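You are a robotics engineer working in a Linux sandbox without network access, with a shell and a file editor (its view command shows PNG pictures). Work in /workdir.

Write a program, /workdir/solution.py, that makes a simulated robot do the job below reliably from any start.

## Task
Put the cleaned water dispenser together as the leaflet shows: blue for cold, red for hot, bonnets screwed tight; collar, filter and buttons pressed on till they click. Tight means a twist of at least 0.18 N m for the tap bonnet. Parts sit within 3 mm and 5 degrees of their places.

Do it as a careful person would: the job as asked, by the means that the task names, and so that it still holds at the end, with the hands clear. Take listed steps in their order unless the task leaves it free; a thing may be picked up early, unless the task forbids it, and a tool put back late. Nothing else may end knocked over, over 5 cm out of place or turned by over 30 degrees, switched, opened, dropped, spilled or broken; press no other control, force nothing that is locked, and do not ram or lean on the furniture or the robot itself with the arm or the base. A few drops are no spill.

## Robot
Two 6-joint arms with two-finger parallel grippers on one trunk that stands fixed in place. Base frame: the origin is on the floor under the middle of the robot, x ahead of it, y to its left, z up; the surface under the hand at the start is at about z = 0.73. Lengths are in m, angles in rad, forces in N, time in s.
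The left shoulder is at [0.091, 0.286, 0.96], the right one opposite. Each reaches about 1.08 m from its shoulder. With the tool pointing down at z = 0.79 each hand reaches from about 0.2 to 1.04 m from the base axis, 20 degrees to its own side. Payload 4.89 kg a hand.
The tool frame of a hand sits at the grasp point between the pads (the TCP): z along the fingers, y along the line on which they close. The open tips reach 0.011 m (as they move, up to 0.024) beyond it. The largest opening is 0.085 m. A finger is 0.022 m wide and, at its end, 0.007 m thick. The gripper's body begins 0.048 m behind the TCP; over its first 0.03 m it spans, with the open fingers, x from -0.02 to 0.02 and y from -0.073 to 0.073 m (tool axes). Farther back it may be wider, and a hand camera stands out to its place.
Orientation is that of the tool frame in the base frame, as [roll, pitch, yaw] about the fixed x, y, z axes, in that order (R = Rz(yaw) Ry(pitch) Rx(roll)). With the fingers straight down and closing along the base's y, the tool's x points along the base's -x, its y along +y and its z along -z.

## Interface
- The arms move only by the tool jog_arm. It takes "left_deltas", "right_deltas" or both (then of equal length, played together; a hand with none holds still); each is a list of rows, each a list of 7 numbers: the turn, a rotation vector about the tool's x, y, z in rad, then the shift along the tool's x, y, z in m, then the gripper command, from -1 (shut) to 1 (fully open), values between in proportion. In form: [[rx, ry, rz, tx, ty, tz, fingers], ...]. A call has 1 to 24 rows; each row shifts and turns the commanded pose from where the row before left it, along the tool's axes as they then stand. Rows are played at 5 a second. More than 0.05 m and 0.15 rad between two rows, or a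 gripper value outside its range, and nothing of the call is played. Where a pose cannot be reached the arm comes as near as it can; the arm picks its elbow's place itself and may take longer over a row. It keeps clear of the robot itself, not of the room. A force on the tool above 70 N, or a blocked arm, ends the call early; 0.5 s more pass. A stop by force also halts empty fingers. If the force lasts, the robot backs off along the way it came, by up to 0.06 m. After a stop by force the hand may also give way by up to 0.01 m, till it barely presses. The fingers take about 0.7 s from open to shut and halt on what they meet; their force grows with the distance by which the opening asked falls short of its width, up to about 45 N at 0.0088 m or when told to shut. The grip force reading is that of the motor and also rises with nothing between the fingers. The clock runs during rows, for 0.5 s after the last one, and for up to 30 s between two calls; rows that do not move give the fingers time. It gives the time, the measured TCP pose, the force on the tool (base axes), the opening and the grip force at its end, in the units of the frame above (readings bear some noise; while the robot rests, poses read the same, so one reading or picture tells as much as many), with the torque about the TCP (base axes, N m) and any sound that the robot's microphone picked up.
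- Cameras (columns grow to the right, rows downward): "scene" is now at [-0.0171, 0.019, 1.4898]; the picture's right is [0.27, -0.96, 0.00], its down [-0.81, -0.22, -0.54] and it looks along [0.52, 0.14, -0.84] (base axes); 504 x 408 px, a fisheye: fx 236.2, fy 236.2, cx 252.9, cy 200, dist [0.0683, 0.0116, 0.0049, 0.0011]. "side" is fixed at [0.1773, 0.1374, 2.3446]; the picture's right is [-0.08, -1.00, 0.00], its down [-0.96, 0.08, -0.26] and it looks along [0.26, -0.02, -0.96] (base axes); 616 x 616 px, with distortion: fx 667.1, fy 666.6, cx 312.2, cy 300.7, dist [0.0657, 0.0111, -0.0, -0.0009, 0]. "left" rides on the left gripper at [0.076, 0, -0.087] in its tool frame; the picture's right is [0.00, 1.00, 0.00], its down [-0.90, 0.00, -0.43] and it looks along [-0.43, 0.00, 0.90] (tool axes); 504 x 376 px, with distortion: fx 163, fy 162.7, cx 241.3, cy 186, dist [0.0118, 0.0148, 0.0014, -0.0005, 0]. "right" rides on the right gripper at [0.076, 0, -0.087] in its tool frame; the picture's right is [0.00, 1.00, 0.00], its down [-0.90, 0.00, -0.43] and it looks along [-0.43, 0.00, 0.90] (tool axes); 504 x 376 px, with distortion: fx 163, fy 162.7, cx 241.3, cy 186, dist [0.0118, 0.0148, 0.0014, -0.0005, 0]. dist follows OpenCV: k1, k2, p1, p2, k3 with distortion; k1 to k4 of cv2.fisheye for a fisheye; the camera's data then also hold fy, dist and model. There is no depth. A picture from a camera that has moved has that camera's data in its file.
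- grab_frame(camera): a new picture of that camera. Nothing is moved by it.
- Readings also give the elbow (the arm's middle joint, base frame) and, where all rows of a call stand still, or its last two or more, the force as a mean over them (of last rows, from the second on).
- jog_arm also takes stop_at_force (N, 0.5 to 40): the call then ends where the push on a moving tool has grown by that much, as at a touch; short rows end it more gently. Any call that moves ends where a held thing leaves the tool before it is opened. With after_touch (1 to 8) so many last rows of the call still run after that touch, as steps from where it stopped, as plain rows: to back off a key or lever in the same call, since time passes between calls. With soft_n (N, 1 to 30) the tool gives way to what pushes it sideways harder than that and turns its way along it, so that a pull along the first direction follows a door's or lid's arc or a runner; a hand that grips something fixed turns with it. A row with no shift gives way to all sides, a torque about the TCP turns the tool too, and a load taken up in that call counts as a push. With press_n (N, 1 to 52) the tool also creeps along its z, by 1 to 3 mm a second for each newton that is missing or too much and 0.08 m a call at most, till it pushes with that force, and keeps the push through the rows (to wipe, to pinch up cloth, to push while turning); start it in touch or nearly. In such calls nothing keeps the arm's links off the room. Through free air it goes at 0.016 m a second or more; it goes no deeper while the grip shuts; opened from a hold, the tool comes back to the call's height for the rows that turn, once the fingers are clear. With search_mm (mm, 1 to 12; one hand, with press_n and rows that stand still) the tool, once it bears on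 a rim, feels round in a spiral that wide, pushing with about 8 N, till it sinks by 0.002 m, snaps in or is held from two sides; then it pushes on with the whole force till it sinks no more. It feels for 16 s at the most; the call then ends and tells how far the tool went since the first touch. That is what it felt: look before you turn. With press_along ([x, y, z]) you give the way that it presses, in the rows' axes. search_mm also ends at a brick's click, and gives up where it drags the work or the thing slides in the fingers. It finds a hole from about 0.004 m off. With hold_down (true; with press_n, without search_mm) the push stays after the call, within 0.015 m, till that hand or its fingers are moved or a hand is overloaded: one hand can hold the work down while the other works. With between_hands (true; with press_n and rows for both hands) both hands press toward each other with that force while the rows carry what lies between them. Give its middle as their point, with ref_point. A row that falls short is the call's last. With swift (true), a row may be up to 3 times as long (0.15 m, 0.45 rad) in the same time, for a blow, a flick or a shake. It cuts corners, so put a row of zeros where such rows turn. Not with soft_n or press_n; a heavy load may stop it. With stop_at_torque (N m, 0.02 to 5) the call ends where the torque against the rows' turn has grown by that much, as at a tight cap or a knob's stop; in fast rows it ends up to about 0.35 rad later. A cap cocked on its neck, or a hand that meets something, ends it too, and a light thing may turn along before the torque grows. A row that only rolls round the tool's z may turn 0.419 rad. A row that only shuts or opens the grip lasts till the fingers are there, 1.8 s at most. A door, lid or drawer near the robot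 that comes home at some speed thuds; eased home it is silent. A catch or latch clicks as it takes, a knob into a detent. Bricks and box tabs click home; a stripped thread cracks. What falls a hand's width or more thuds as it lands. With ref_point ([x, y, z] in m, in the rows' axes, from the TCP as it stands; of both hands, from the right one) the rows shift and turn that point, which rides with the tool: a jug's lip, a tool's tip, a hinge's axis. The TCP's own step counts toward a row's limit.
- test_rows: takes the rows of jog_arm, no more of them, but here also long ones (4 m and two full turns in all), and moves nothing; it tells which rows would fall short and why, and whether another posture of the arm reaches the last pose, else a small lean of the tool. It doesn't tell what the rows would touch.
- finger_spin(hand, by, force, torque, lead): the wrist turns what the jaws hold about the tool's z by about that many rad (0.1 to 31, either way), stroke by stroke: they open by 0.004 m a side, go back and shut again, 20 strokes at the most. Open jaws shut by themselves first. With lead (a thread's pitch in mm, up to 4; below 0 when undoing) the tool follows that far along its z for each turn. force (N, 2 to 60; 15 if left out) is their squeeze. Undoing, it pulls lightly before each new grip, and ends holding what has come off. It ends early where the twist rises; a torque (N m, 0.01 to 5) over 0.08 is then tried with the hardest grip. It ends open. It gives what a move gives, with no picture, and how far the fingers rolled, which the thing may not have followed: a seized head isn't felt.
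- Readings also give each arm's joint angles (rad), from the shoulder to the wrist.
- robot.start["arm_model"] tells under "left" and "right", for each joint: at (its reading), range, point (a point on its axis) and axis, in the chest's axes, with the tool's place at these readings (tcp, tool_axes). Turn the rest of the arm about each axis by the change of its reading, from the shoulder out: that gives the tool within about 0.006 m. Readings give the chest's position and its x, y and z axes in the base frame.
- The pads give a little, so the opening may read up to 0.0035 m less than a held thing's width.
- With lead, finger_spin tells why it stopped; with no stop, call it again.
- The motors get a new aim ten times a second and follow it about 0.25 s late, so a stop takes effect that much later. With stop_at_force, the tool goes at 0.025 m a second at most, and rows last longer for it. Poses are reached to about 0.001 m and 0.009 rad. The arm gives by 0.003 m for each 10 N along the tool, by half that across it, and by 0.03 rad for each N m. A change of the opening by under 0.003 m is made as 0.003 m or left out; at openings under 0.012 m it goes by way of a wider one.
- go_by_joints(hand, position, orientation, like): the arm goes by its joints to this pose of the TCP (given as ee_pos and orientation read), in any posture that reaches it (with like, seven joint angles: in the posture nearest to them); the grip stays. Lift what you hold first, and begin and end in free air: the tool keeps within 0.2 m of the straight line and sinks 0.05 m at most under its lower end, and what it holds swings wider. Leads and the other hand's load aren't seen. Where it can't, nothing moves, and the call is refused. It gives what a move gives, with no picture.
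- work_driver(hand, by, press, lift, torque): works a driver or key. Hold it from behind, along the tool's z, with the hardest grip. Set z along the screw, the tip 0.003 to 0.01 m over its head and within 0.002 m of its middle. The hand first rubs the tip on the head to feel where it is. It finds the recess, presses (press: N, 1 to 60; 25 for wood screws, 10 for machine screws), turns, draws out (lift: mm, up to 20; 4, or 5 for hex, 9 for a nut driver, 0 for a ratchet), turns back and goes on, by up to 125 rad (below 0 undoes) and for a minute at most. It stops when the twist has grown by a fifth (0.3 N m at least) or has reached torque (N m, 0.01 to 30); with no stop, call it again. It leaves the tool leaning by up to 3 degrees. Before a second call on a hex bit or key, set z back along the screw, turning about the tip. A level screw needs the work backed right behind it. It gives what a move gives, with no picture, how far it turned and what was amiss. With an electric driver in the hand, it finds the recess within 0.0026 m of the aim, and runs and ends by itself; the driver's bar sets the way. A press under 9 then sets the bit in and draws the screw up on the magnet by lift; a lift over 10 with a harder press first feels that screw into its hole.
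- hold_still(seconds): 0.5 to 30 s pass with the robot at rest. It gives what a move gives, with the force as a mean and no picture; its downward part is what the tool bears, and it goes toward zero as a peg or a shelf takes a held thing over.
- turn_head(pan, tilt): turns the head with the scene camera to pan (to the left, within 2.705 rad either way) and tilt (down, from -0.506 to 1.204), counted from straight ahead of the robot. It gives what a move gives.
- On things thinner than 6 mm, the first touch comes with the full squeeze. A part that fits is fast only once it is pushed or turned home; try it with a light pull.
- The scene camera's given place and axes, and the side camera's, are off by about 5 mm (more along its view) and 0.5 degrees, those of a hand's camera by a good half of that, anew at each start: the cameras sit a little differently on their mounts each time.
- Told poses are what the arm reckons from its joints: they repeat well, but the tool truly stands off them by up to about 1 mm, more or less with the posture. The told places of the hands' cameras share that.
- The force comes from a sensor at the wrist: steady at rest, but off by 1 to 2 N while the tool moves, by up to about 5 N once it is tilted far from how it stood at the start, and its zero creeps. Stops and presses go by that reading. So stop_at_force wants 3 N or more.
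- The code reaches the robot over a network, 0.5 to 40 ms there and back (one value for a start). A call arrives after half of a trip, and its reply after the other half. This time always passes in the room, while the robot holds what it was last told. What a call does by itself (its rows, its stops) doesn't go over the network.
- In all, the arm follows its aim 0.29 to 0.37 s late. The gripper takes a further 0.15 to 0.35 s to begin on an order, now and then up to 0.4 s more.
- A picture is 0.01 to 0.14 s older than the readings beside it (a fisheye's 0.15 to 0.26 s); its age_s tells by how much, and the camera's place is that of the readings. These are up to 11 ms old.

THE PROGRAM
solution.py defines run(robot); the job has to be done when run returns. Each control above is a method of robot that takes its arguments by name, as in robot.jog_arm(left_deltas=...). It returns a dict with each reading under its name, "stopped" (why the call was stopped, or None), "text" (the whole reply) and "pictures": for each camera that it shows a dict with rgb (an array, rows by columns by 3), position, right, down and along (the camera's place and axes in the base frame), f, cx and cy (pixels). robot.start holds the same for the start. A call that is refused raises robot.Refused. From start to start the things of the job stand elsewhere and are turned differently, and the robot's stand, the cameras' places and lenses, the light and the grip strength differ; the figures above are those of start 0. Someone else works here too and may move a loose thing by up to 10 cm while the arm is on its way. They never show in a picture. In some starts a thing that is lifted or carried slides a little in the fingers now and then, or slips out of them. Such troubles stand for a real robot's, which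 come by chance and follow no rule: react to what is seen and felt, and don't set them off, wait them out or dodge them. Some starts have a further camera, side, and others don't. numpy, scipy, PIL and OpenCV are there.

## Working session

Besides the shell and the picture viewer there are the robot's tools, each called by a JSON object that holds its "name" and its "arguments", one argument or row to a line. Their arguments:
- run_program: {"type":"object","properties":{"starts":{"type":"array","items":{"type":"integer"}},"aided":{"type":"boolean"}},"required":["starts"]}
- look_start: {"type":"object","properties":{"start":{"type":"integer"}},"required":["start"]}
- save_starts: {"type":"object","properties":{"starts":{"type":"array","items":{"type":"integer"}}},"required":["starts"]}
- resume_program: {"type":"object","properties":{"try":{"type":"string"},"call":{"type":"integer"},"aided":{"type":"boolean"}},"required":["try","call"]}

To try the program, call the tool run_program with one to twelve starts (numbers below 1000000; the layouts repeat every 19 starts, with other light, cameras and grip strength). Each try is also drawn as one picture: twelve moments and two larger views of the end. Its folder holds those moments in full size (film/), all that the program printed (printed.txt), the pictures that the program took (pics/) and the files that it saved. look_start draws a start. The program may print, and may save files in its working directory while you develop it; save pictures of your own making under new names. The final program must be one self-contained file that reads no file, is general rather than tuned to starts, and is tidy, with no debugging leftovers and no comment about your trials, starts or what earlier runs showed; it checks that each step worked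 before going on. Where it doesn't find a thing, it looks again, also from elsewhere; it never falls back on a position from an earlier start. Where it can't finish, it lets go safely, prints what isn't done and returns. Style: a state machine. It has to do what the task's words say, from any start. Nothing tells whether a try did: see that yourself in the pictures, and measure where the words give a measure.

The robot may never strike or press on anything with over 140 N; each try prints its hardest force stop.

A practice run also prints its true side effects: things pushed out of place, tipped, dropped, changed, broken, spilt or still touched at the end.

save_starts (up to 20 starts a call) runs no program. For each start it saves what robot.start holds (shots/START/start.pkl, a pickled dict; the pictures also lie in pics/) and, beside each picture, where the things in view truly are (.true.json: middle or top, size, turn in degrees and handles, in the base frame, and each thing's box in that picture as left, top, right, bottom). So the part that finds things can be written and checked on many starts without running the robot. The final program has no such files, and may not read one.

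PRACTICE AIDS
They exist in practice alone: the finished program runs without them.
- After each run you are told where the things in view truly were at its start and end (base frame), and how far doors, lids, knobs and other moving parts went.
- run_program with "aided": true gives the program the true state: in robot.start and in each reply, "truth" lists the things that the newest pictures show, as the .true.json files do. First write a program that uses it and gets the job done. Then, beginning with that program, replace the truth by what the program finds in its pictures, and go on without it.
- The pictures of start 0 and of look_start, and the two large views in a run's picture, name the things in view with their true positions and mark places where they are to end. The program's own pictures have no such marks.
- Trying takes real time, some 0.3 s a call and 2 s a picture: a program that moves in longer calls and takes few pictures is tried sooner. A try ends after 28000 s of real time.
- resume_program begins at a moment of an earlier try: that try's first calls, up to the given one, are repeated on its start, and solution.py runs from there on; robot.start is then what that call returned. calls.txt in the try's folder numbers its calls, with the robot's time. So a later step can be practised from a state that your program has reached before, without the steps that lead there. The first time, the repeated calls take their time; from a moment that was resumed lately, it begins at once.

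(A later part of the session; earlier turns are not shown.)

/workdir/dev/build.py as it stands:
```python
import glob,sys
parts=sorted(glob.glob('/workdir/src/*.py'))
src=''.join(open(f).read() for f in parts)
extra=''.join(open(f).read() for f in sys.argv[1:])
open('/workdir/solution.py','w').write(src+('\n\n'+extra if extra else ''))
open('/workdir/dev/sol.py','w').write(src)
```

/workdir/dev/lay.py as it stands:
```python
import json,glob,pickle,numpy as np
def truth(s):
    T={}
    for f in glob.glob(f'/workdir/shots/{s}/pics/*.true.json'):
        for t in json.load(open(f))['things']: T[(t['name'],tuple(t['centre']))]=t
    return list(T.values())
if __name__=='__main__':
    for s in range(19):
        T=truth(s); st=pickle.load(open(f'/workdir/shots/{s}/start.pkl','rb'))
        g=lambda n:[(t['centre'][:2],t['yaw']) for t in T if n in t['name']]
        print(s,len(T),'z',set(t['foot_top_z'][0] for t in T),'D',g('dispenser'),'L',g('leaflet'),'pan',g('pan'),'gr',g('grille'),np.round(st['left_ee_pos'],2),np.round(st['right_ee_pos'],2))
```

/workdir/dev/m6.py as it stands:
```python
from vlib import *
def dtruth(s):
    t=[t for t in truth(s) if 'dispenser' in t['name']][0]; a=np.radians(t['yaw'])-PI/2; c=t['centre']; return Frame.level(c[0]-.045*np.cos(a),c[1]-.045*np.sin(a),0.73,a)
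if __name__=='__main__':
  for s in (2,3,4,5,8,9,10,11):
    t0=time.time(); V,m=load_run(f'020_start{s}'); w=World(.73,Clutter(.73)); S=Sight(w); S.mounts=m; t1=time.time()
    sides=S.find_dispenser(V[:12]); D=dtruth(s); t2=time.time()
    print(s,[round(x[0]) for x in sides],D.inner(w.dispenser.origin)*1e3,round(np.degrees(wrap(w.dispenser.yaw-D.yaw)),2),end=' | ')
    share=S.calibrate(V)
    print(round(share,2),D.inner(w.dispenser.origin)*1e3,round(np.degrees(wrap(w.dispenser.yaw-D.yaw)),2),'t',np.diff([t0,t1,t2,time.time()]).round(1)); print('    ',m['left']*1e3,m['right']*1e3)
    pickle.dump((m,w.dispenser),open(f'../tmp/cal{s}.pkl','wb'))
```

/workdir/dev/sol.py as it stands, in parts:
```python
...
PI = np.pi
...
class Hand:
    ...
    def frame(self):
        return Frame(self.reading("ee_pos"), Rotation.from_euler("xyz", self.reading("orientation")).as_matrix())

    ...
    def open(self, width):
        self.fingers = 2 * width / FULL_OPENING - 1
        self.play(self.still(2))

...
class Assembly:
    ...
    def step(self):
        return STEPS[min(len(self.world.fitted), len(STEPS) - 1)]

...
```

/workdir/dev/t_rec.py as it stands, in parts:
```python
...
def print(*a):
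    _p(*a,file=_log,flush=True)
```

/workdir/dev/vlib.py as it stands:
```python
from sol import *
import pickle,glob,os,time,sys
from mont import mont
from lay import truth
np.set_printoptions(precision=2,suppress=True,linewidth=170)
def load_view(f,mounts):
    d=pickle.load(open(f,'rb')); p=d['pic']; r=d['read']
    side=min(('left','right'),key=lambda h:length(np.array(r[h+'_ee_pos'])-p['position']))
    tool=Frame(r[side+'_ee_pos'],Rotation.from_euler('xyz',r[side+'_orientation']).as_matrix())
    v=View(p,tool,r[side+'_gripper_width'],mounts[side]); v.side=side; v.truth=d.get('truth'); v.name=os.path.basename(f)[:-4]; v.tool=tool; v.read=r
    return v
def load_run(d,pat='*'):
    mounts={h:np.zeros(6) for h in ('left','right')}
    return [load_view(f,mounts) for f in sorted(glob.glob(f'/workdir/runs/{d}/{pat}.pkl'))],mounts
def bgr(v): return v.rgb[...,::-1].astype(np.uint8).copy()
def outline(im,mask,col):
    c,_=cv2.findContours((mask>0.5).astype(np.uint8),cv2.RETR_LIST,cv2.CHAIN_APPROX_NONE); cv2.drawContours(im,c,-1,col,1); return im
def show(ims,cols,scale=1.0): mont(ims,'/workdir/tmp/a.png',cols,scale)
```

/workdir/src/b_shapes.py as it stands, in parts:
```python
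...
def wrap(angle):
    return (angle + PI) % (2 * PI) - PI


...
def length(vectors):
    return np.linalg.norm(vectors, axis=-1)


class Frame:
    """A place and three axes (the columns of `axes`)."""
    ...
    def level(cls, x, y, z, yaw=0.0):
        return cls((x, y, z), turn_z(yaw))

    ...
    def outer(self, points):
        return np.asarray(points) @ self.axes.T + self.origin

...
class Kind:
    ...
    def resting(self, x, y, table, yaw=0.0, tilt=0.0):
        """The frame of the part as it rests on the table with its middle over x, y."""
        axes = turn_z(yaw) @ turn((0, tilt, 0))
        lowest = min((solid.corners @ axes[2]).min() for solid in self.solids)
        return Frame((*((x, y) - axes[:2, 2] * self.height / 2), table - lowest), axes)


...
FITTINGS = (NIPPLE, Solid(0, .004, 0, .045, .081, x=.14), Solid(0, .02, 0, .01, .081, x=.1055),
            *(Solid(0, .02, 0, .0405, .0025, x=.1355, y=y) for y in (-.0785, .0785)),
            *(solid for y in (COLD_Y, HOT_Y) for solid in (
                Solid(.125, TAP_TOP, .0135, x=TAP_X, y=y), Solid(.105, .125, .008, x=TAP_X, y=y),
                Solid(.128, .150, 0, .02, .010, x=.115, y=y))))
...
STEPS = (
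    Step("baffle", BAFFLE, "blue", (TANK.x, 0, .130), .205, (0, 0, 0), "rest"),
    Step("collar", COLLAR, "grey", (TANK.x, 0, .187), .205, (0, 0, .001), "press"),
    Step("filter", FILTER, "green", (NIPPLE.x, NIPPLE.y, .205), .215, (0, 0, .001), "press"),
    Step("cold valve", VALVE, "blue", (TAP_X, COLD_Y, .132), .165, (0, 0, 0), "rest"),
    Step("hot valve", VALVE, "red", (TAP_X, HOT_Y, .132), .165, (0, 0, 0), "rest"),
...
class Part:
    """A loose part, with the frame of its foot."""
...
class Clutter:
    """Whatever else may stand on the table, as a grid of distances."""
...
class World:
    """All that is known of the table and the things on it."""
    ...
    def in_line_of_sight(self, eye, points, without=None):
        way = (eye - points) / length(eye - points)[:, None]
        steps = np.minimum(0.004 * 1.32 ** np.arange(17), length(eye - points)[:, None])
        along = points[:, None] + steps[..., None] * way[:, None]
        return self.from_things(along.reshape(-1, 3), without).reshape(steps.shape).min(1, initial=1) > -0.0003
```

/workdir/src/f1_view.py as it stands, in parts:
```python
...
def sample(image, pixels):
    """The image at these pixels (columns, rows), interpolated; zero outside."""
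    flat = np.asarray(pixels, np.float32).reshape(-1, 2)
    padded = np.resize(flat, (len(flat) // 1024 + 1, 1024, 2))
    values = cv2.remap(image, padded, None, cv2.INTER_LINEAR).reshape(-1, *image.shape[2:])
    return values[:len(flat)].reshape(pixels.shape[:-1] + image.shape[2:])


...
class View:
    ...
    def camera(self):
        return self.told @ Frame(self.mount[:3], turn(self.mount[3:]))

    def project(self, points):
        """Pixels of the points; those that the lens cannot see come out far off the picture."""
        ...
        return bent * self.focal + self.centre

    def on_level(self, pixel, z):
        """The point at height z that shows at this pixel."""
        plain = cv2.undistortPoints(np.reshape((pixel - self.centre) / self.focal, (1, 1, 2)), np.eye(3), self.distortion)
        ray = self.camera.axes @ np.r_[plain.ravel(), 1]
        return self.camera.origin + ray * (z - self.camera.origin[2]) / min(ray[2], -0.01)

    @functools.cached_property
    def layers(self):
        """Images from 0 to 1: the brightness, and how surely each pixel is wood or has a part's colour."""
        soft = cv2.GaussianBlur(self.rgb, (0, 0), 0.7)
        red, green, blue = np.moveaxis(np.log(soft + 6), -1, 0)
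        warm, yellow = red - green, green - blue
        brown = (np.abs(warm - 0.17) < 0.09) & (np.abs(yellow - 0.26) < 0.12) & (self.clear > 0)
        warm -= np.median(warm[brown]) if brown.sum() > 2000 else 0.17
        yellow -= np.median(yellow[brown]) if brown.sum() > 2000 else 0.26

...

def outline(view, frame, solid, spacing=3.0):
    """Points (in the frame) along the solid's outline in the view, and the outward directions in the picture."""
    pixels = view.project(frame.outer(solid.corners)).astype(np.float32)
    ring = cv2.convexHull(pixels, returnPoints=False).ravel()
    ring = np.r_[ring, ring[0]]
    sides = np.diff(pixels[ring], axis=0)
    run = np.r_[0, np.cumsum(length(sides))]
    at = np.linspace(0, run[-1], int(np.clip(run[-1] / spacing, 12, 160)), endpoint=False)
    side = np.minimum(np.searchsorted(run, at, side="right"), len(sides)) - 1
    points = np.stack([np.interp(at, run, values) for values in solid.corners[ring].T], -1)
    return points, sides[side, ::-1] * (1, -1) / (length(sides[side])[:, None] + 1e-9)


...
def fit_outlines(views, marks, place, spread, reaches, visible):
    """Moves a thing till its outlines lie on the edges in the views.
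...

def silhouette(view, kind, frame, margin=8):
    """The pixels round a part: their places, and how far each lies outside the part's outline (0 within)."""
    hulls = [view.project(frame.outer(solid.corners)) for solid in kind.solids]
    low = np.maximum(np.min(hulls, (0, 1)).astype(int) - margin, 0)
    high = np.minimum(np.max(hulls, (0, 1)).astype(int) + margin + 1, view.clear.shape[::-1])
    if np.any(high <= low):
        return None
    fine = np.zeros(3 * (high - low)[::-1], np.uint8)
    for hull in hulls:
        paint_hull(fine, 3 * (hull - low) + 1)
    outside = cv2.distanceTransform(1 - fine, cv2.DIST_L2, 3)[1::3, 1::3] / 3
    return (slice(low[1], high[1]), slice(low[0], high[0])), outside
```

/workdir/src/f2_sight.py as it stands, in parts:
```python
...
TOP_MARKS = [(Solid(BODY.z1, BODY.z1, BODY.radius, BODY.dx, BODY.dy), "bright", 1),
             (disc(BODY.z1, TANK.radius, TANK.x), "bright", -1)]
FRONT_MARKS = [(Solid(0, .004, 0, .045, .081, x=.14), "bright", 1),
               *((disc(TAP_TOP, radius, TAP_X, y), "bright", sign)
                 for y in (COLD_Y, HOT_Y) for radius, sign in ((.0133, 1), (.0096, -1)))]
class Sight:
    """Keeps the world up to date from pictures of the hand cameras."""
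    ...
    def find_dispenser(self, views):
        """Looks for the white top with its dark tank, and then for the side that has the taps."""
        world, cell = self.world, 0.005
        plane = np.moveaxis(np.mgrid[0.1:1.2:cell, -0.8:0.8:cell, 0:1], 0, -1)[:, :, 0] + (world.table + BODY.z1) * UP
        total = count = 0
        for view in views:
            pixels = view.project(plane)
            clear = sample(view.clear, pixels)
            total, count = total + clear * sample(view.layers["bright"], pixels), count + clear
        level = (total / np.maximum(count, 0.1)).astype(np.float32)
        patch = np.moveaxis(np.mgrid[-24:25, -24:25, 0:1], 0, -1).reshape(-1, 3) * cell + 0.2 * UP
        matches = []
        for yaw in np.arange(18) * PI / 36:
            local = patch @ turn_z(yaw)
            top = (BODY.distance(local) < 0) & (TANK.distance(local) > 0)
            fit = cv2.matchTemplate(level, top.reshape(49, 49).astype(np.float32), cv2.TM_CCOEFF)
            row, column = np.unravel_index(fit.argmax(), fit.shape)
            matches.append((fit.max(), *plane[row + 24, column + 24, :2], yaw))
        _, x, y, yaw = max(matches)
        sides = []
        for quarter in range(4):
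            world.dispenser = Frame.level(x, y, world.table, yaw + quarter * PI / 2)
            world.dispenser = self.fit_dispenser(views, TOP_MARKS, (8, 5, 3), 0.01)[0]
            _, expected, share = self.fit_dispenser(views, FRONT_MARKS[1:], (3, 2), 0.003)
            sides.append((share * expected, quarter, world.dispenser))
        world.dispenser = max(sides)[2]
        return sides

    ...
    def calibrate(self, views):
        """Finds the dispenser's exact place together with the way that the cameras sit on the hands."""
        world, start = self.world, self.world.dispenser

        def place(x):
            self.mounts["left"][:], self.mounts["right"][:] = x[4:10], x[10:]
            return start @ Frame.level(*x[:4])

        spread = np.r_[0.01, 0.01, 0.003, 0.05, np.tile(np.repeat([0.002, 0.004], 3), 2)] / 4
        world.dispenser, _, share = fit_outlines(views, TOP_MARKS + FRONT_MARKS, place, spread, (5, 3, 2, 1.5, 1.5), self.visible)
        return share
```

View /workdir/tmp/a.png

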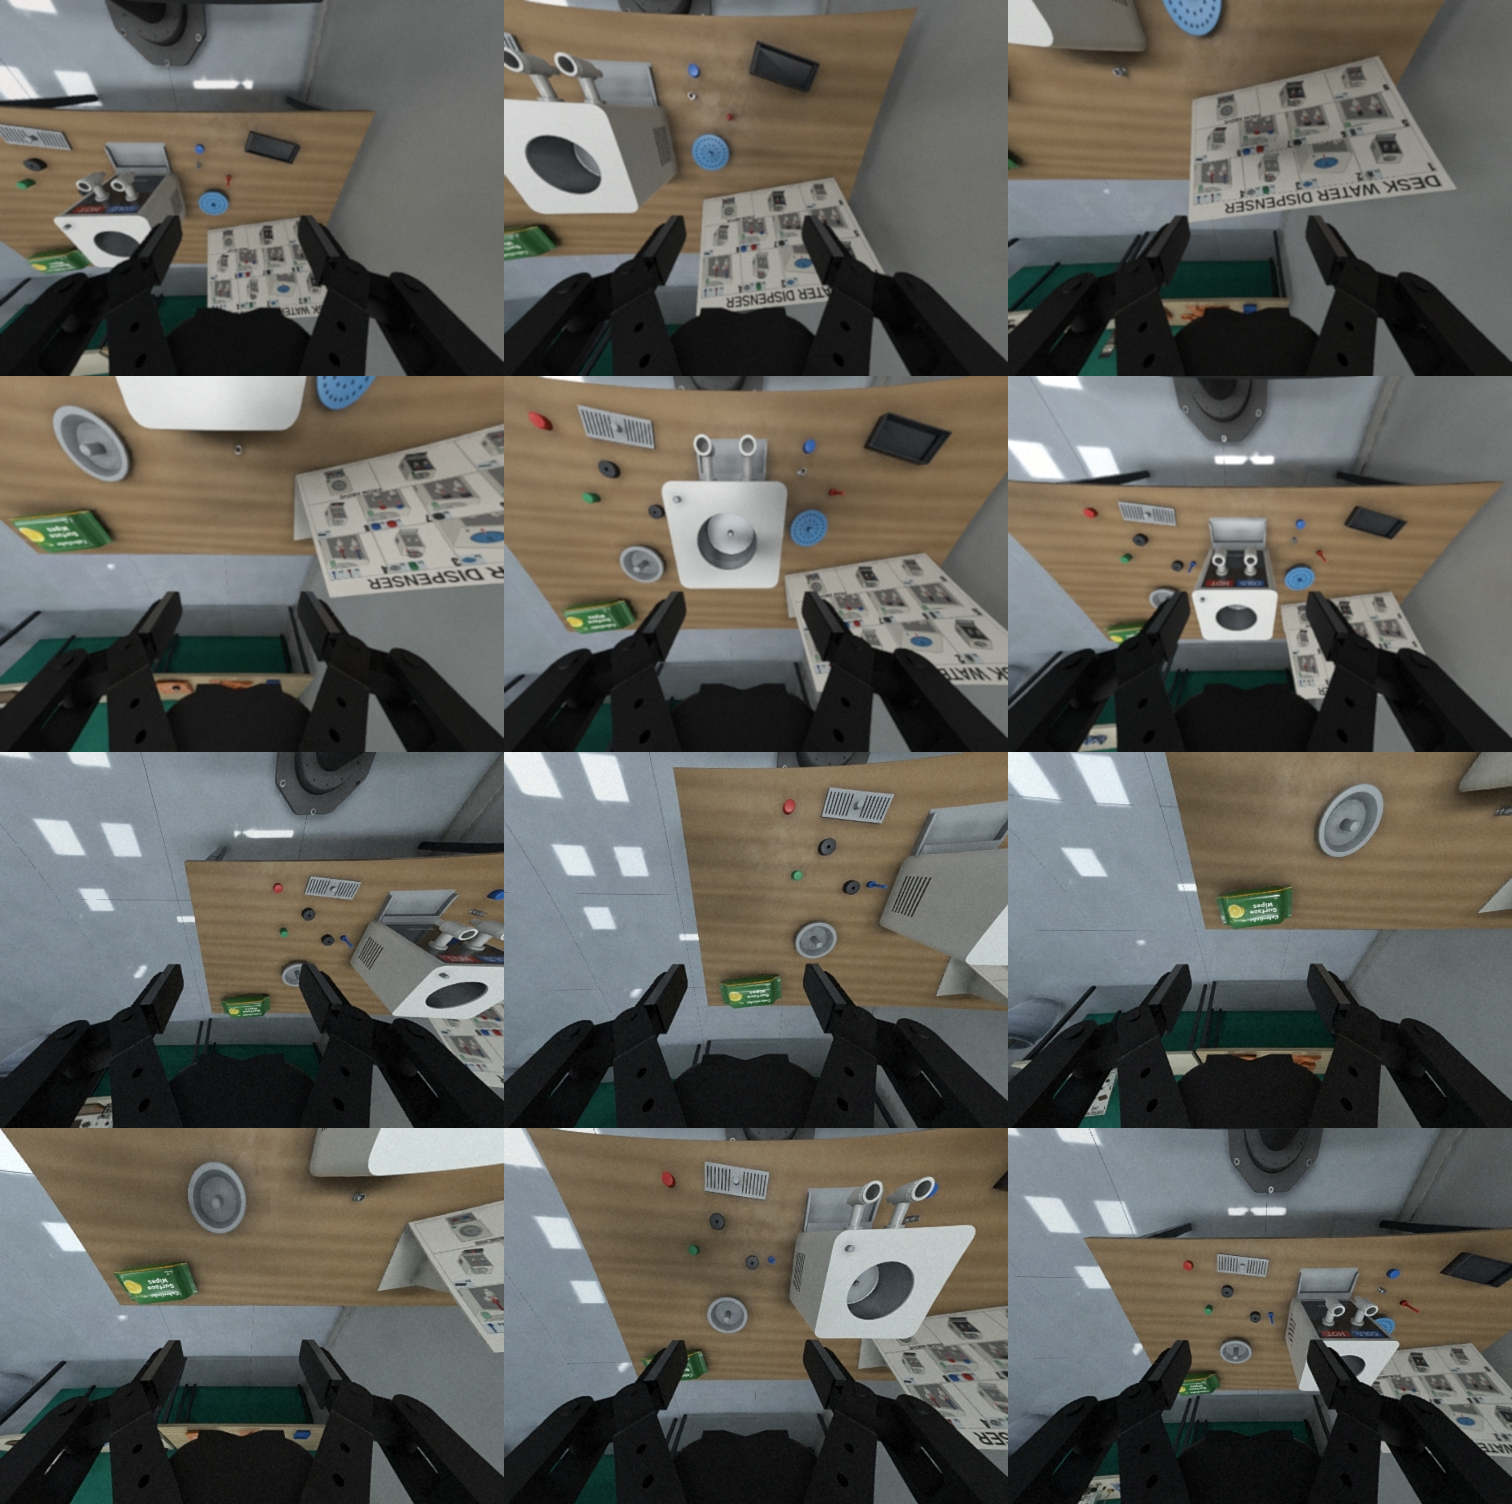

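```bash
cd /workdir; python - <<'E'
import re
s=open('src/f2_sight.py').read()
s=s.replace('''x[4:10], x[10:]
            return start @ Frame.level(*x[:4])''','''x[3:9], x[9:]
            return start @ Frame.level(x[0], x[1], 0, x[2])''')
s=s.replace("np.r_[0.01, 0.01, 0.003, 0.05, np.tile(np.repeat([0.002, 0.004], 3), 2)] / 4","np.r_[0.01, 0.01, 0.05, np.tile(np.repeat([0.002, 0.004], 3), 2)] / 3")
s=s.replace("TOP_MARKS, (8, 5, 3), 0.01)","TOP_MARKS, (12, 8, 5, 3), 0.01)")
open('src/f2_sight.py','w').write(s)
E
python dev/build.py; cd dev; python m6.py; python -c "
from lay import truth
for t in truth(3): print(t)
"
```

```text
2 [26, 66, 27, 18] [4.14 2.96 0.  ] -2.48 | 0.92 [ 0.02 -0.36  0.  ] -0.04 t [0.3 0.7 0.8]
     [-3.64 -0.57 -1.7  -0.38 -0.51 -0.85] [ 2.1   4.2  -2.62 -4.9  -2.05  2.69]
3 [163, 9, 15, 16] [0.59 2.8  0.  ] 0.02 | 0.87 [ 1.91 -0.09  0.  ] -0.05 t [0.3 0.8 0.7]
     [-1.03  3.09 -3.52 -0.38  1.39  1.76] [-0.39  1.35  0.53  0.25 -4.94 -4.33]
4 [142, 26, 6, 27] [-1.62 -2.38  0.  ] -0.05 | 0.94 [-1.15 -0.5   0.  ] -0.02 t [0.2 0.7 0.5]
     [-0.26 -1.47  6.41 -3.82  1.16 -3.22] [1.21 0.13 0.53 0.22 0.78 1.89]
5 [149, 21, 7, 24] [-1.8   1.75  0.  ] -0.07 | 0.86 [-1.08  0.47  0.  ] -0.07 t [0.3 0.8 0.8]
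     [ 0.11 -0.72 -3.35  0.67  0.68 -1.58] [-2.25  0.78 -3.56 -6.02  3.99 -1.91]
8 [9, 14, 237, 24] [1.76 2.44 0.  ] -0.2 | 0.85 [0.3 0.6 0. ] 0.0 t [0.3 0.7 0.9]
     [ 0.38  0.34  1.04 -0.09  3.36  1.24] [ 0.66  1.34  2.07 -3.78  2.58  2.82]
9 [11, 23, 236, 12] [0.51 3.96 0.  ] -0.29 | 0.89 [-0.1  -0.11  0.  ] -0.02 t [0.4 1.  0.8]
     [ 2.5   1.75 -4.92  0.23  4.24  2.9 ] [ 1.49  3.4  -3.03 -0.46  1.36 -6.25]
10 [18, 8, 167, 22] [ 0.99 -3.56  0.  ] 0.3 | 0.77 [ 0.98 -0.56  0.  ] 0.02 t [0.2 0.7 0.8]
     [-1.55  2.78 -2.14  2.32 -0.35  6.  ] [ 2.78  0.57 -7.72  2.73  3.72 -0.25]
11 [30, 20, 281, 19] [ 0.28 -0.04  0.  ] 0.03 | 0.93 [-0.67  0.02  0.  ] 0.01 t [0.2 0.7 0.8]
     [-0.23  0.24  1.29 -0.98 -1.13 -0.63] [ 2.4   1.21  2.04  2.05 -1.75 -1.73]
{'name': 'tank baffle', 'centre': [0.709, -0.301, 0.756], 'size': [0.1, 0.1, 0.052], 'yaw': 6.0, 'tilt': 0, 'foot_top_z': [0.73, 0.782], 'box': [29, 198, 73, 227]}
{'name': 'tap valve', 'centre': [0.704, -0.2, 0.759], 'size': [0.018, 0.018, 0.058], 'yaw': -69.0, 'tilt': 0, 'foot_top_z': [0.73, 0.788]}
{'name': 'tap spring', 'centre': [0.888, -0.293, 0.742], 'size': [0.014, 0.014, 0.024], 'yaw': 136.0, 'tilt': 0, 'foot_top_z': [0.73, 0.754]}
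{'name': 'tap valve', 'centre': [0.647, -0.194, 0.759], 'size': [0.018, 0.018, 0.058], 'yaw': 77.0, 'tilt': 0, 'foot_top_z': [0.73, 0.788], 'box': [74, 187, 96, 200]}
{'name': 'tap spring', 'centre': [0.946, -0.217, 0.742], 'size': [0.014, 0.014, 0.024], 'yaw': -4.0, 'tilt': 0, 'foot_top_z': [0.73, 0.754]}
{'name': 'drip pan', 'centre': [0.841, -0.471, 0.742], 'size': [0.15, 0.058, 0.024], 'yaw': 109.0, 'tilt': 0, 'foot_top_z': [0.73, 0.754], 'box': [-18, 230, 41, 262]}
{'name': 'drip grille', 'centre': [0.887, 0.299, 0.741], 'size': [0.141, 0.05, 0.023], 'yaw': -16.0, 'tilt': 0, 'foot_top_z': [0.73, 0.753], 'box': [247, 232, 273, 265]}
{'name': 'bottle collar', 'centre': [0.706, 0.318, 0.758], 'size': [0.124, 0.124, 0.056], 'yaw': 168.0, 'tilt': 0, 'foot_top_z': [0.73, 0.786], 'box': [248, 191, 290, 227]}
{'name': 'air filter', 'centre': [0.643, 0.184, 0.743], 'size': [0.024, 0.024, 0.026], 'yaw': -124.0, 'tilt': 0, 'foot_top_z': [0.73, 0.756], 'box': [219, 184, 228, 195]}
{'name': 'tap bonnet', 'centre': [0.905, 0.158, 0.74], 'size': [0.036, 0.036, 0.02], 'yaw': -35.0, 'tilt': 0, 'foot_top_z': [0.73, 0.75], 'box': [215, 248, 225, 260]}
{'name': 'tap button', 'centre': [0.843, -0.237, 0.738], 'size': [0.025, 0.024, 0.016], 'yaw': -111.0, 'tilt': 0, 'foot_top_z': [0.73, 0.746]}
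{'name': 'tap bonnet', 'centre': [0.806, 0.116, 0.74], 'size': [0.036, 0.036, 0.02], 'yaw': -97.0, 'tilt': 0, 'foot_top_z': [0.73, 0.75], 'box': [200, 227, 212, 239]}
{'name': 'tap button', 'centre': [0.86, 0.082, 0.738], 'size': [0.025, 0.024, 0.016], 'yaw': 117.0, 'tilt': 0, 'foot_top_z': [0.73, 0.746], 'box': [193, 240, 201, 249]}
{'name': 'leaflet', 'centre': [0.472, -0.341, 0.863], 'size': [0.42, 0.193, 0.265], 'yaw': 102.0, 'tilt': 0, 'foot_top_z': [0.73, 0.995], 'box': [-54, 38, 106, 174]}
{'name': 'pack of surface wipes', 'centre': [0.4, 0.43, 0.756], 'size': [0.215, 0.112, 0.053], 'yaw': 98.0, 'tilt': 0, 'foot_top_z': [0.73, 0.783], 'box': [280, 48, 393, 125]}
{'name': 'desk water dispenser', 'centre': [0.78, -0.05, 0.837], 'size': [0.19, 0.28, 0.215], 'yaw': 90.0, 'tilt': 0, 'foot_top_z': [0.73, 0.945], 'box': [18, 187, 186, 309]}
```

```bash
cd /workdir; python - <<'E'
s=open('src/f1_view.py').read()
old=s[s.index('    def on_level'):s.index('    @functools.cached_property\n    def layers')]
new='''    def on_level(self, pixels, z):
        """The points at height z that show at these pixels."""
        plain = cv2.undistortPoints(((pixels - self.centre) / self.focal)[:, None], np.eye(3), self.distortion)
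        rays = np.c_[plain[:, 0], np.ones(len(pixels))] @ self.camera.axes.T
        return self.camera.origin + rays * (z - self.camera.origin[2]) / np.minimum(rays[:, 2:], -0.01)

    def shows(self, layer, points):
        return sample(self.layers[layer] * self.clear, self.project(points))

'''
s=s.replace(old,new)
s=s[:s.index('def silhouette')].rstrip('\n')+'\n'
s=s.replace('''def outline(view''','''def outside(view, frame, solids, pixels):
    """About how many pixels each of these lies outside the outline of the solids; negative within."""
    distance = np.full(len(pixels), 1e3)
    for solid in solids:
        ring = cv2.convexHull(view.project(frame.outer(solid.corners)).astype(np.float32))[:, 0]
        normals = (np.roll(ring, -1, axis=0) - ring)[:, ::-1] * (1, -1)
        normals /= length(normals)[:, None] + 1e-9
        distance = np.minimum(distance, (pixels @ normals.T - np.sum(ring * normals, 1)).max(1))
    return distance


def outline(view''')
open('src/f1_view.py','w').write(s)

s=open('src/f2_sight.py').read()
old=s[s.index("        sides = []"):]
new='''        middles = [(solid.x, solid.y, (solid.z0 + solid.z1) / 2) for solid in FITTINGS]
        world.dispenser = min((Frame.level(x, y, world.table, yaw + quarter * PI / 2) for quarter in range(4)),
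                              key=lambda frame: sum(view.shows("wood", frame.outer(middles)).sum() for view in views))

    def visible(self, view, frame, points, _):
        return self.world.in_line_of_sight(view.camera.origin, frame.outer(points))

    def calibrate(self, views):
        """Finds the dispenser's exact place together with the way that the cameras sit on the hands."""
        start, mounts = self.world.dispenser, np.r_[self.mounts["left"], self.mounts["right"]]

        def place(x):
            self.mounts["left"][:], self.mounts["right"][:] = x[3:9], x[9:]
            return start @ Frame.level(x[0], x[1], 0, x[2])

        spread = np.r_[0.01, 0.01, 0.05, np.tile((0.003, 0.003, 0.004, 0.005, 0.005, 0.005), 2)] / 3
        self.world.dispenser, _, share = fit_outlines(views, TOP_MARKS + FRONT_MARKS, place, spread,
                                                      (10, 7, 5, 3, 2, 1.5, 1.5), self.visible)
        return share

    def contrast(self, views, part):
        """How much more of its colour there is within the part's outline than round it, where it is in sight."""
        total = weights = 0.0
        middle = part.frame.outer([(0, 0, part.kind.height / 2)])
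        for view in views:
            corners = view.project(part.frame.outer(np.vstack([solid.corners for solid in part.kind.solids])))
            pixels = np.linspace(corners.min(0) - 5, corners.max(0) + 5, 36)
            pixels = np.stack(np.meshgrid(*pixels.T), -1).reshape(-1, 2)
            clear = sample(view.clear, pixels) > 0.99
            if clear.mean() < 0.3 or not self.world.in_line_of_sight(view.camera.origin, middle, part)[0]:
                continue
            distance = outside(view, part.frame, part.kind.solids, pixels)
            inner, ring = clear & (distance < 0), clear & (distance > 1) & (distance < 4)
            if inner.any() and ring.any():
                colour = sample(view.layers[part.colour], pixels)
                weight = (sample(view.layers["wood"], pixels[ring]).mean() * inner.sum() / np.sum(distance < 0)) ** 4
                weight *= (0.5 / length(view.camera.origin - middle[0])) ** 2
                total, weights = total + weight * (colour[inner].mean() - colour[ring].mean()), weights + weight
        return total / (weights + 0.05), weights

    def fit_part(self, views, part, reaches, doubt):
        """The part, shifted and turned on the table till its outline fits the views."""
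        middle = part.frame.outer((0, 0, part.kind.height / 2))

        def place(x):
            return Frame.level(*(middle + (x[0], x[1], 0)), x[2]) @ Frame(part.frame.origin - middle, part.frame.axes)

        def visible(view, frame, points, solid):
            others = [other for other in part.kind.solids if other is not solid]
            return ((outside(view, frame, others, view.project(frame.outer(points))) > 1)
                    & self.world.in_line_of_sight(view.camera.origin, frame.outer(points), part))

        marks = [(solid, part.colour, 1) for solid in part.kind.solids]
        return fit_outlines(views, marks, place, np.array([doubt, doubt, 0.3]), reaches, visible)

    def guesses(self, view):
        """Parts that might account for the spots of colour on the wood."""
        table = self.world.table
        for colour in ("blue", "red", "green", "grey", "dark"):
            kinds = {step.kind for step in STEPS if step.colour == colour}
            labels, _ = ndimage.label(view.layers[colour] * view.clear > 0.4)
            for label, box in enumerate(ndimage.find_objects(labels), 1):
                box = tuple(slice(max(side.start - 4, 0), side.stop + 4) for side in box)
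                spot = ndimage.binary_fill_holes(labels[box] == label)
                if spot.sum() < 8:
                    continue
                gap = ndimage.distance_transform_edt(~spot)
                if (view.layers["wood"] * view.clear)[box][(gap > 1.5) & (gap < 4)].mean() < 0.5:
                    continue
                pixels = np.argwhere(spot)[::spot.sum() // 400 + 1, ::-1] + (box[1].start, box[0].start)
                for kind, tilt in [(kind, tilt) for kind in kinds for tilt in (0, *kind.tilts) if tilt != 180]:
                    middle = kind.resting(0, 0, table, 0, np.radians(tilt)).outer((0, 0, kind.height / 2))
                    points = view.on_level(pixels, middle[2])[:, :2]
                    sizes, ways = np.linalg.eigh(np.cov(points.T))
                    if not 0.6 < 4 * np.sqrt(sizes[1]) / max(2 * kind.radius, kind.height) < 2.2:
                        continue
                    yaw = np.arctan2(ways[1, 1], ways[0, 1]) + PI / 2 * kind.oblong
                    for spin in np.arange(4 if tilt else 1) * PI / 2:
                        yield Part(kind, colour, kind.resting(*points.mean(0), table, yaw + spin, np.radians(tilt)))

    def find_parts(self, views):
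        def middle(part):
            return part.frame.outer((0, 0, part.kind.height / 2))

        self.world.loose, guesses, fitted = [], [], []
        for view in views:
            for part in self.guesses(view):
                part.score = self.contrast([view], part)[0]
                guesses += [part] if part.score > 0.3 else []
        for part in sorted(guesses, key=lambda part: -part.score):
            if not any(other.kind is part.kind and other.colour == part.colour and length(middle(other) - middle(part)) < 0.012
                       and other.frame.axes[:, 2] @ part.frame.axes[:, 2] > 0.8 for other in fitted):
                part.frame, _, part.share = self.fit_part(views, part, (4, 2), 0.005)
                part.score, part.weight = self.contrast(views, part)
                fitted.append(part)
        return guesses, sorted(fitted, key=lambda part: -part.score)
'''
s=s.replace(old,new)
open('src/f2_sight.py','w').write(s)
E
python dev/build.py; cd dev; cat > m7.py <<'E'
from vlib import *
from m6 import dtruth
def mid(p): return p.frame.outer((0,0,p.kind.height/2))
def setup(s,run='020'):
    V,m=load_run(f'{run}_start{s}'); w=World(.73,Clutter(.73)); S=Sight(w); S.mounts=m
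    S.find_dispenser(V[:12]); sh=S.calibrate(V); D=dtruth(s)
    print(s,'share',round(sh,2),D.inner(w.dispenser.origin)*1e3,round(np.degrees(wrap(w.dispenser.yaw-D.yaw)),2))
    return V,w,S
if __name__=='__main__':
  for s in map(int,sys.argv[1:]):
    V,w,S=setup(s); t0=time.time(); G,F=S.find_parts(V); print(len(G),len(F),round(time.time()-t0,1)); T=truth(s)
    by={}
    for p in F:
        t=min(T,key=lambda t:length(np.array(t['centre'])-mid(p))); d=mid(p)-t['centre']
        by.setdefault((t['name'],tuple(t['centre'])),[]).append(f"{p.colour} {p.kind.name}/{np.degrees(p.frame.tilt):.0f} {p.score:.2f} w{p.weight:.1f} s{p.share:.2f} d{length(d)*1e3:.1f}")
    for t in T: print('  ',t['name'][-9:],'|'.join(by.get((t['name'],tuple(t['centre'])),[])[:4]))
E
python m7.py 8 3
```

```text
8 share 0.83 [0.12 0.77 0.  ] -0.01
714 169 19.9
   nk baffle blue baffle/0 0.88 w2.7 s0.76 d1.9|blue baffle/0 0.87 w2.9 s0.56 d1.6|blue baffle/0 0.86 w2.8 s0.56 d1.6|blue baffle/157 0.84 w3.4 s0.45 d1.0
   tap valve blue valve/0 0.70 w5.4 s0.82 d1.6|blue button/90 0.56 w3.9 s0.47 d17.8|blue button/90 0.56 w3.9 s0.47 d17.8|blue button/90 0.55 w4.2 s0.40 d17.7
   tap valve red valve/0 0.67 w11.7 s0.82 d0.9|red button/90 0.52 w8.7 s0.41 d17.7|red button/90 0.52 w8.7 s0.41 d17.7|red valve/97 0.51 w9.3 s0.48 d31.9
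   ap spring grey spring/0 0.64 w15.3 s0.84 d0.2|grey spring/90 0.51 w14.5 s0.51 d6.9|grey spring/90 0.51 w14.5 s0.51 d6.9|grey spring/90 0.39 w12.4 s0.32 d5.7
   drip pan dark pan/0 0.77 w5.5 s0.39 d5.4|dark pan/0 0.77 w5.2 s0.31 d6.9|grey grille/0 0.71 w2.1 s0.44 d3.4|dark pan/0 0.64 w3.5 s0.24 d18.6
   ip grille grey grille/0 0.92 w7.7 s0.91 d1.7|grey grille/0 0.73 w4.9 s0.59 d12.8|dark pan/0 0.69 w7.6 s0.39 d7.8|dark pan/0 0.69 w7.7 s0.31 d6.7
   le collar grey collar/0 0.91 w9.3 s0.87 d1.1|grey collar/0 0.49 w2.6 s0.09 d21.2|grey collar/0 0.46 w2.7 s0.09 d22.9|dark pan/0 0.45 w2.4 s0.07 d29.5
   ir filter green filter/0 0.82 w10.5 s0.94 d1.1|green filter/90 0.78 w10.1 s0.69 d2.2|green filter/90 0.78 w10.1 s0.69 d2.2|green filter/90 0.74 w9.8 s0.56 d1.2
   ap bonnet dark bonnet/90 0.69 w11.1 s0.27 d8.0|dark bonnet/90 0.69 w11.1 s0.27 d8.0|dark bonnet/90 0.69 w9.6 s0.33 d8.0|dark bonnet/90 0.69 w9.6 s0.33 d8.0
   ap button blue button/0 0.88 w9.5 s0.92 d0.5|blue button/90 0.87 w6.4 s0.74 d4.2|blue button/90 0.87 w6.4 s0.74 d4.2|blue button/90 0.87 w8.1 s0.78 d4.3
   ap bonnet dark bonnet/90 0.69 w9.3 s0.36 d8.0|dark bonnet/90 0.69 w9.3 s0.36 d8.0|dark bonnet/90 0.68 w11.4 s0.33 d8.1|dark bonnet/90 0.68 w11.4 s0.33 d8.1
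   ap button red button/0 0.82 w6.9 s0.92 d1.2|red button/90 0.81 w5.9 s0.64 d4.2|red button/90 0.81 w5.9 s0.64 d4.2|red button/90 0.80 w6.0 s0.67 d4.2
   dispenser grey spring/0 0.66 w2.9 s0.91 d199.3|grey spring/90 0.51 w3.0 s0.50 d202.4|grey spring/90 0.51 w3.0 s0.50 d202.4|grey spring/90 0.39 w2.5 s0.34 d200.2
   leaflet grey grille/0 0.17 w1.0 s0.07 d241.4
3 share 0.86 [ 1.86 -0.13  0.  ] -0.04
574 164 13.8
   nk baffle blue baffle/0 0.88 w2.5 s0.61 d1.4|blue baffle/0 0.87 w2.4 s0.78 d1.8|blue baffle/0 0.83 w1.9 s0.44 d3.8|blue baffle/157 0.79 w2.3 s0.42 d1.5
   tap valve blue valve/0 0.58 w4.1 s0.72 d2.0|blue button/90 0.48 w3.4 s0.23 d17.2|blue button/90 0.48 w3.4 s0.23 d17.2|blue button/90 0.46 w3.3 s0.43 d18.2
   ap spring grey spring/0 0.54 w9.6 s0.87 d2.5|grey spring/90 0.45 w9.2 s0.58 d8.9|grey spring/90 0.45 w9.2 s0.58 d8.9|grey spring/90 0.32 w8.0 s0.49 d10.3
   tap valve red valve/0 0.63 w4.5 s0.87 d2.6|red button/90 0.49 w4.6 s0.33 d17.7|red button/90 0.49 w4.6 s0.33 d17.7|red button/90 0.44 w4.6 s0.41 d18.0
   ap spring grey spring/0 0.49 w9.7 s0.84 d2.2|grey spring/90 0.40 w9.1 s0.46 d5.5|grey spring/90 0.40 w9.1 s0.46 d5.5|grey spring/90 0.35 w9.3 s0.49 d7.1
   drip pan grey grille/0 0.77 w3.0 s0.61 d5.6|grey grille/0 0.77 w3.0 s0.58 d5.0|dark pan/0 0.71 w4.6 s0.30 d7.7|dark pan/0 0.69 w4.9 s0.24 d5.0
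   ip grille grey grille/0 0.89 w8.2 s0.79 d1.3|grey grille/0 0.89 w8.2 s0.78 d1.2|grey grille/0 0.89 w8.2 s0.77 d1.2|grey grille/0 0.88 w8.2 s0.76 d1.1
   le collar grey collar/0 0.92 w6.6 s0.89 d2.0|grey collar/0 0.92 w6.6 s0.87 d2.0|grey collar/0 0.91 w6.5 s0.64 d3.5|dark pan/0 0.40 w1.3 s0.09 d22.8
   ir filter green filter/0 0.79 w5.6 s0.94 d3.1|green filter/90 0.72 w5.3 s0.57 d3.1|green filter/90 0.72 w5.3 s0.57 d3.1|green filter/90 0.72 w5.1 s0.44 d3.4
   ap bonnet dark bonnet/90 0.69 w6.9 s0.33 d8.1|dark bonnet/90 0.69 w6.9 s0.33 d8.1|dark bonnet/90 0.67 w6.6 s0.34 d8.2|dark bonnet/90 0.67 w6.6 s0.34 d8.2
   ap button blue button/90 0.82 w4.2 s0.71 d4.1|blue button/90 0.82 w4.2 s0.71 d4.1|blue button/90 0.80 w4.3 s0.66 d4.0|blue button/90 0.80 w4.3 s0.66 d4.0
   ap bonnet dark bonnet/90 0.71 w4.7 s0.43 d8.4|dark bonnet/90 0.71 w4.7 s0.43 d8.4|grey spring/90 0.70 w1.3 s0.37 d6.9|grey spring/90 0.70 w1.3 s0.37 d6.9
   ap button red button/90 0.84 w6.1 s0.84 d4.0|red button/90 0.84 w6.1 s0.84 d4.0|red button/0 0.83 w6.4 s0.94 d1.6|red button/90 0.83 w6.0 s0.80 d4.0
   leaflet 
   ace wipes 
   dispenser 
```

```bash
cd /workdir/dev; cat > m8.py <<'E'
from m7 import *
ims=[]
for s in (8,3,10):
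    V,w,S=setup(s); T=truth(s)
    for n in ('bonnet','pan'):
        t=[t for t in T if n in t['name']][0]
        vs=sorted([v for v in V if sample(v.clear,v.project(np.array([t['centre']])))[0]>.9 and w.in_line_of_sight(v.camera.origin,np.array([t['centre']]))[0]],key=lambda v:length(v.camera.origin-t['centre']))
        for v in vs[:6:2]:
            c=v.project(np.array(t['centre'])); r=20 if n=='bonnet' else 50
            for im in (bgr(v),cv2.cvtColor((v.layers['dark']*255).astype(np.uint8),cv2.COLOR_GRAY2BGR)):
                ims.append(cv2.resize(cv2.getRectSubPix(im,(2*r,2*r),tuple(map(float,c))),(200,200),interpolation=cv2.INTER_NEAREST))
            print(s,n,v.side,cv2.getRectSubPix(bgr(v),(5,5),tuple(map(float,c+(3,0)))).mean((0,1)),np.median(bgr(v)[v.layers['wood']>.9],axis=0))
show(ims,6)
E
python m8.py
```

```text
8 share 0.83 [0.12 0.77 0.  ] -0.01
8 bonnet right [47.48 45.04 42.08] [ 68.  91. 106.]
8 bonnet right [61.56 58.56 54.84] [ 72.  97. 114.]
8 bonnet left [231.44 233.88 231.72] [ 82. 110. 133.]
8 pan left [51.   49.16 47.52] [ 76. 101. 120.]
8 pan left [39.72 37.96 36.04] [ 82. 110. 133.]
8 pan left [50.6  48.36 46.2 ] [ 82. 110. 132.]
3 share 0.86 [ 1.86 -0.13  0.  ] -0.04
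3 bonnet left [82.88 82.24 79.48] [ 88. 120. 142.]
3 bonnet left [72.44 71.88 68.64] [ 87. 118. 140.]
3 bonnet right [44.4  43.04 40.96] [ 85. 113. 135.]
3 pan right [58.8  57.4  55.56] [ 72.  96. 114.]
3 pan right [48.6  46.56 44.32] [ 87. 116. 139.]
3 pan right [58.68 57.   54.6 ] [ 92. 121. 143.]
10 share 0.8 [ 0.74 -0.15  0.  ] 0.0
10 bonnet left [67.76 61.68 58.88] [ 88. 110. 130.]
10 bonnet left [56.92 53.56 51.88] [ 74.  95. 113.]
10 bonnet right [47.04 41.96 39.36] [67. 83. 96.]
10 pan left [44.16 40.08 38.04] [ 74.  95. 113.]
10 pan left [33.24 30.12 28.56] [ 89. 111. 132.]
10 pan left [55.2  50.52 47.92] [ 88. 110. 130.]
```

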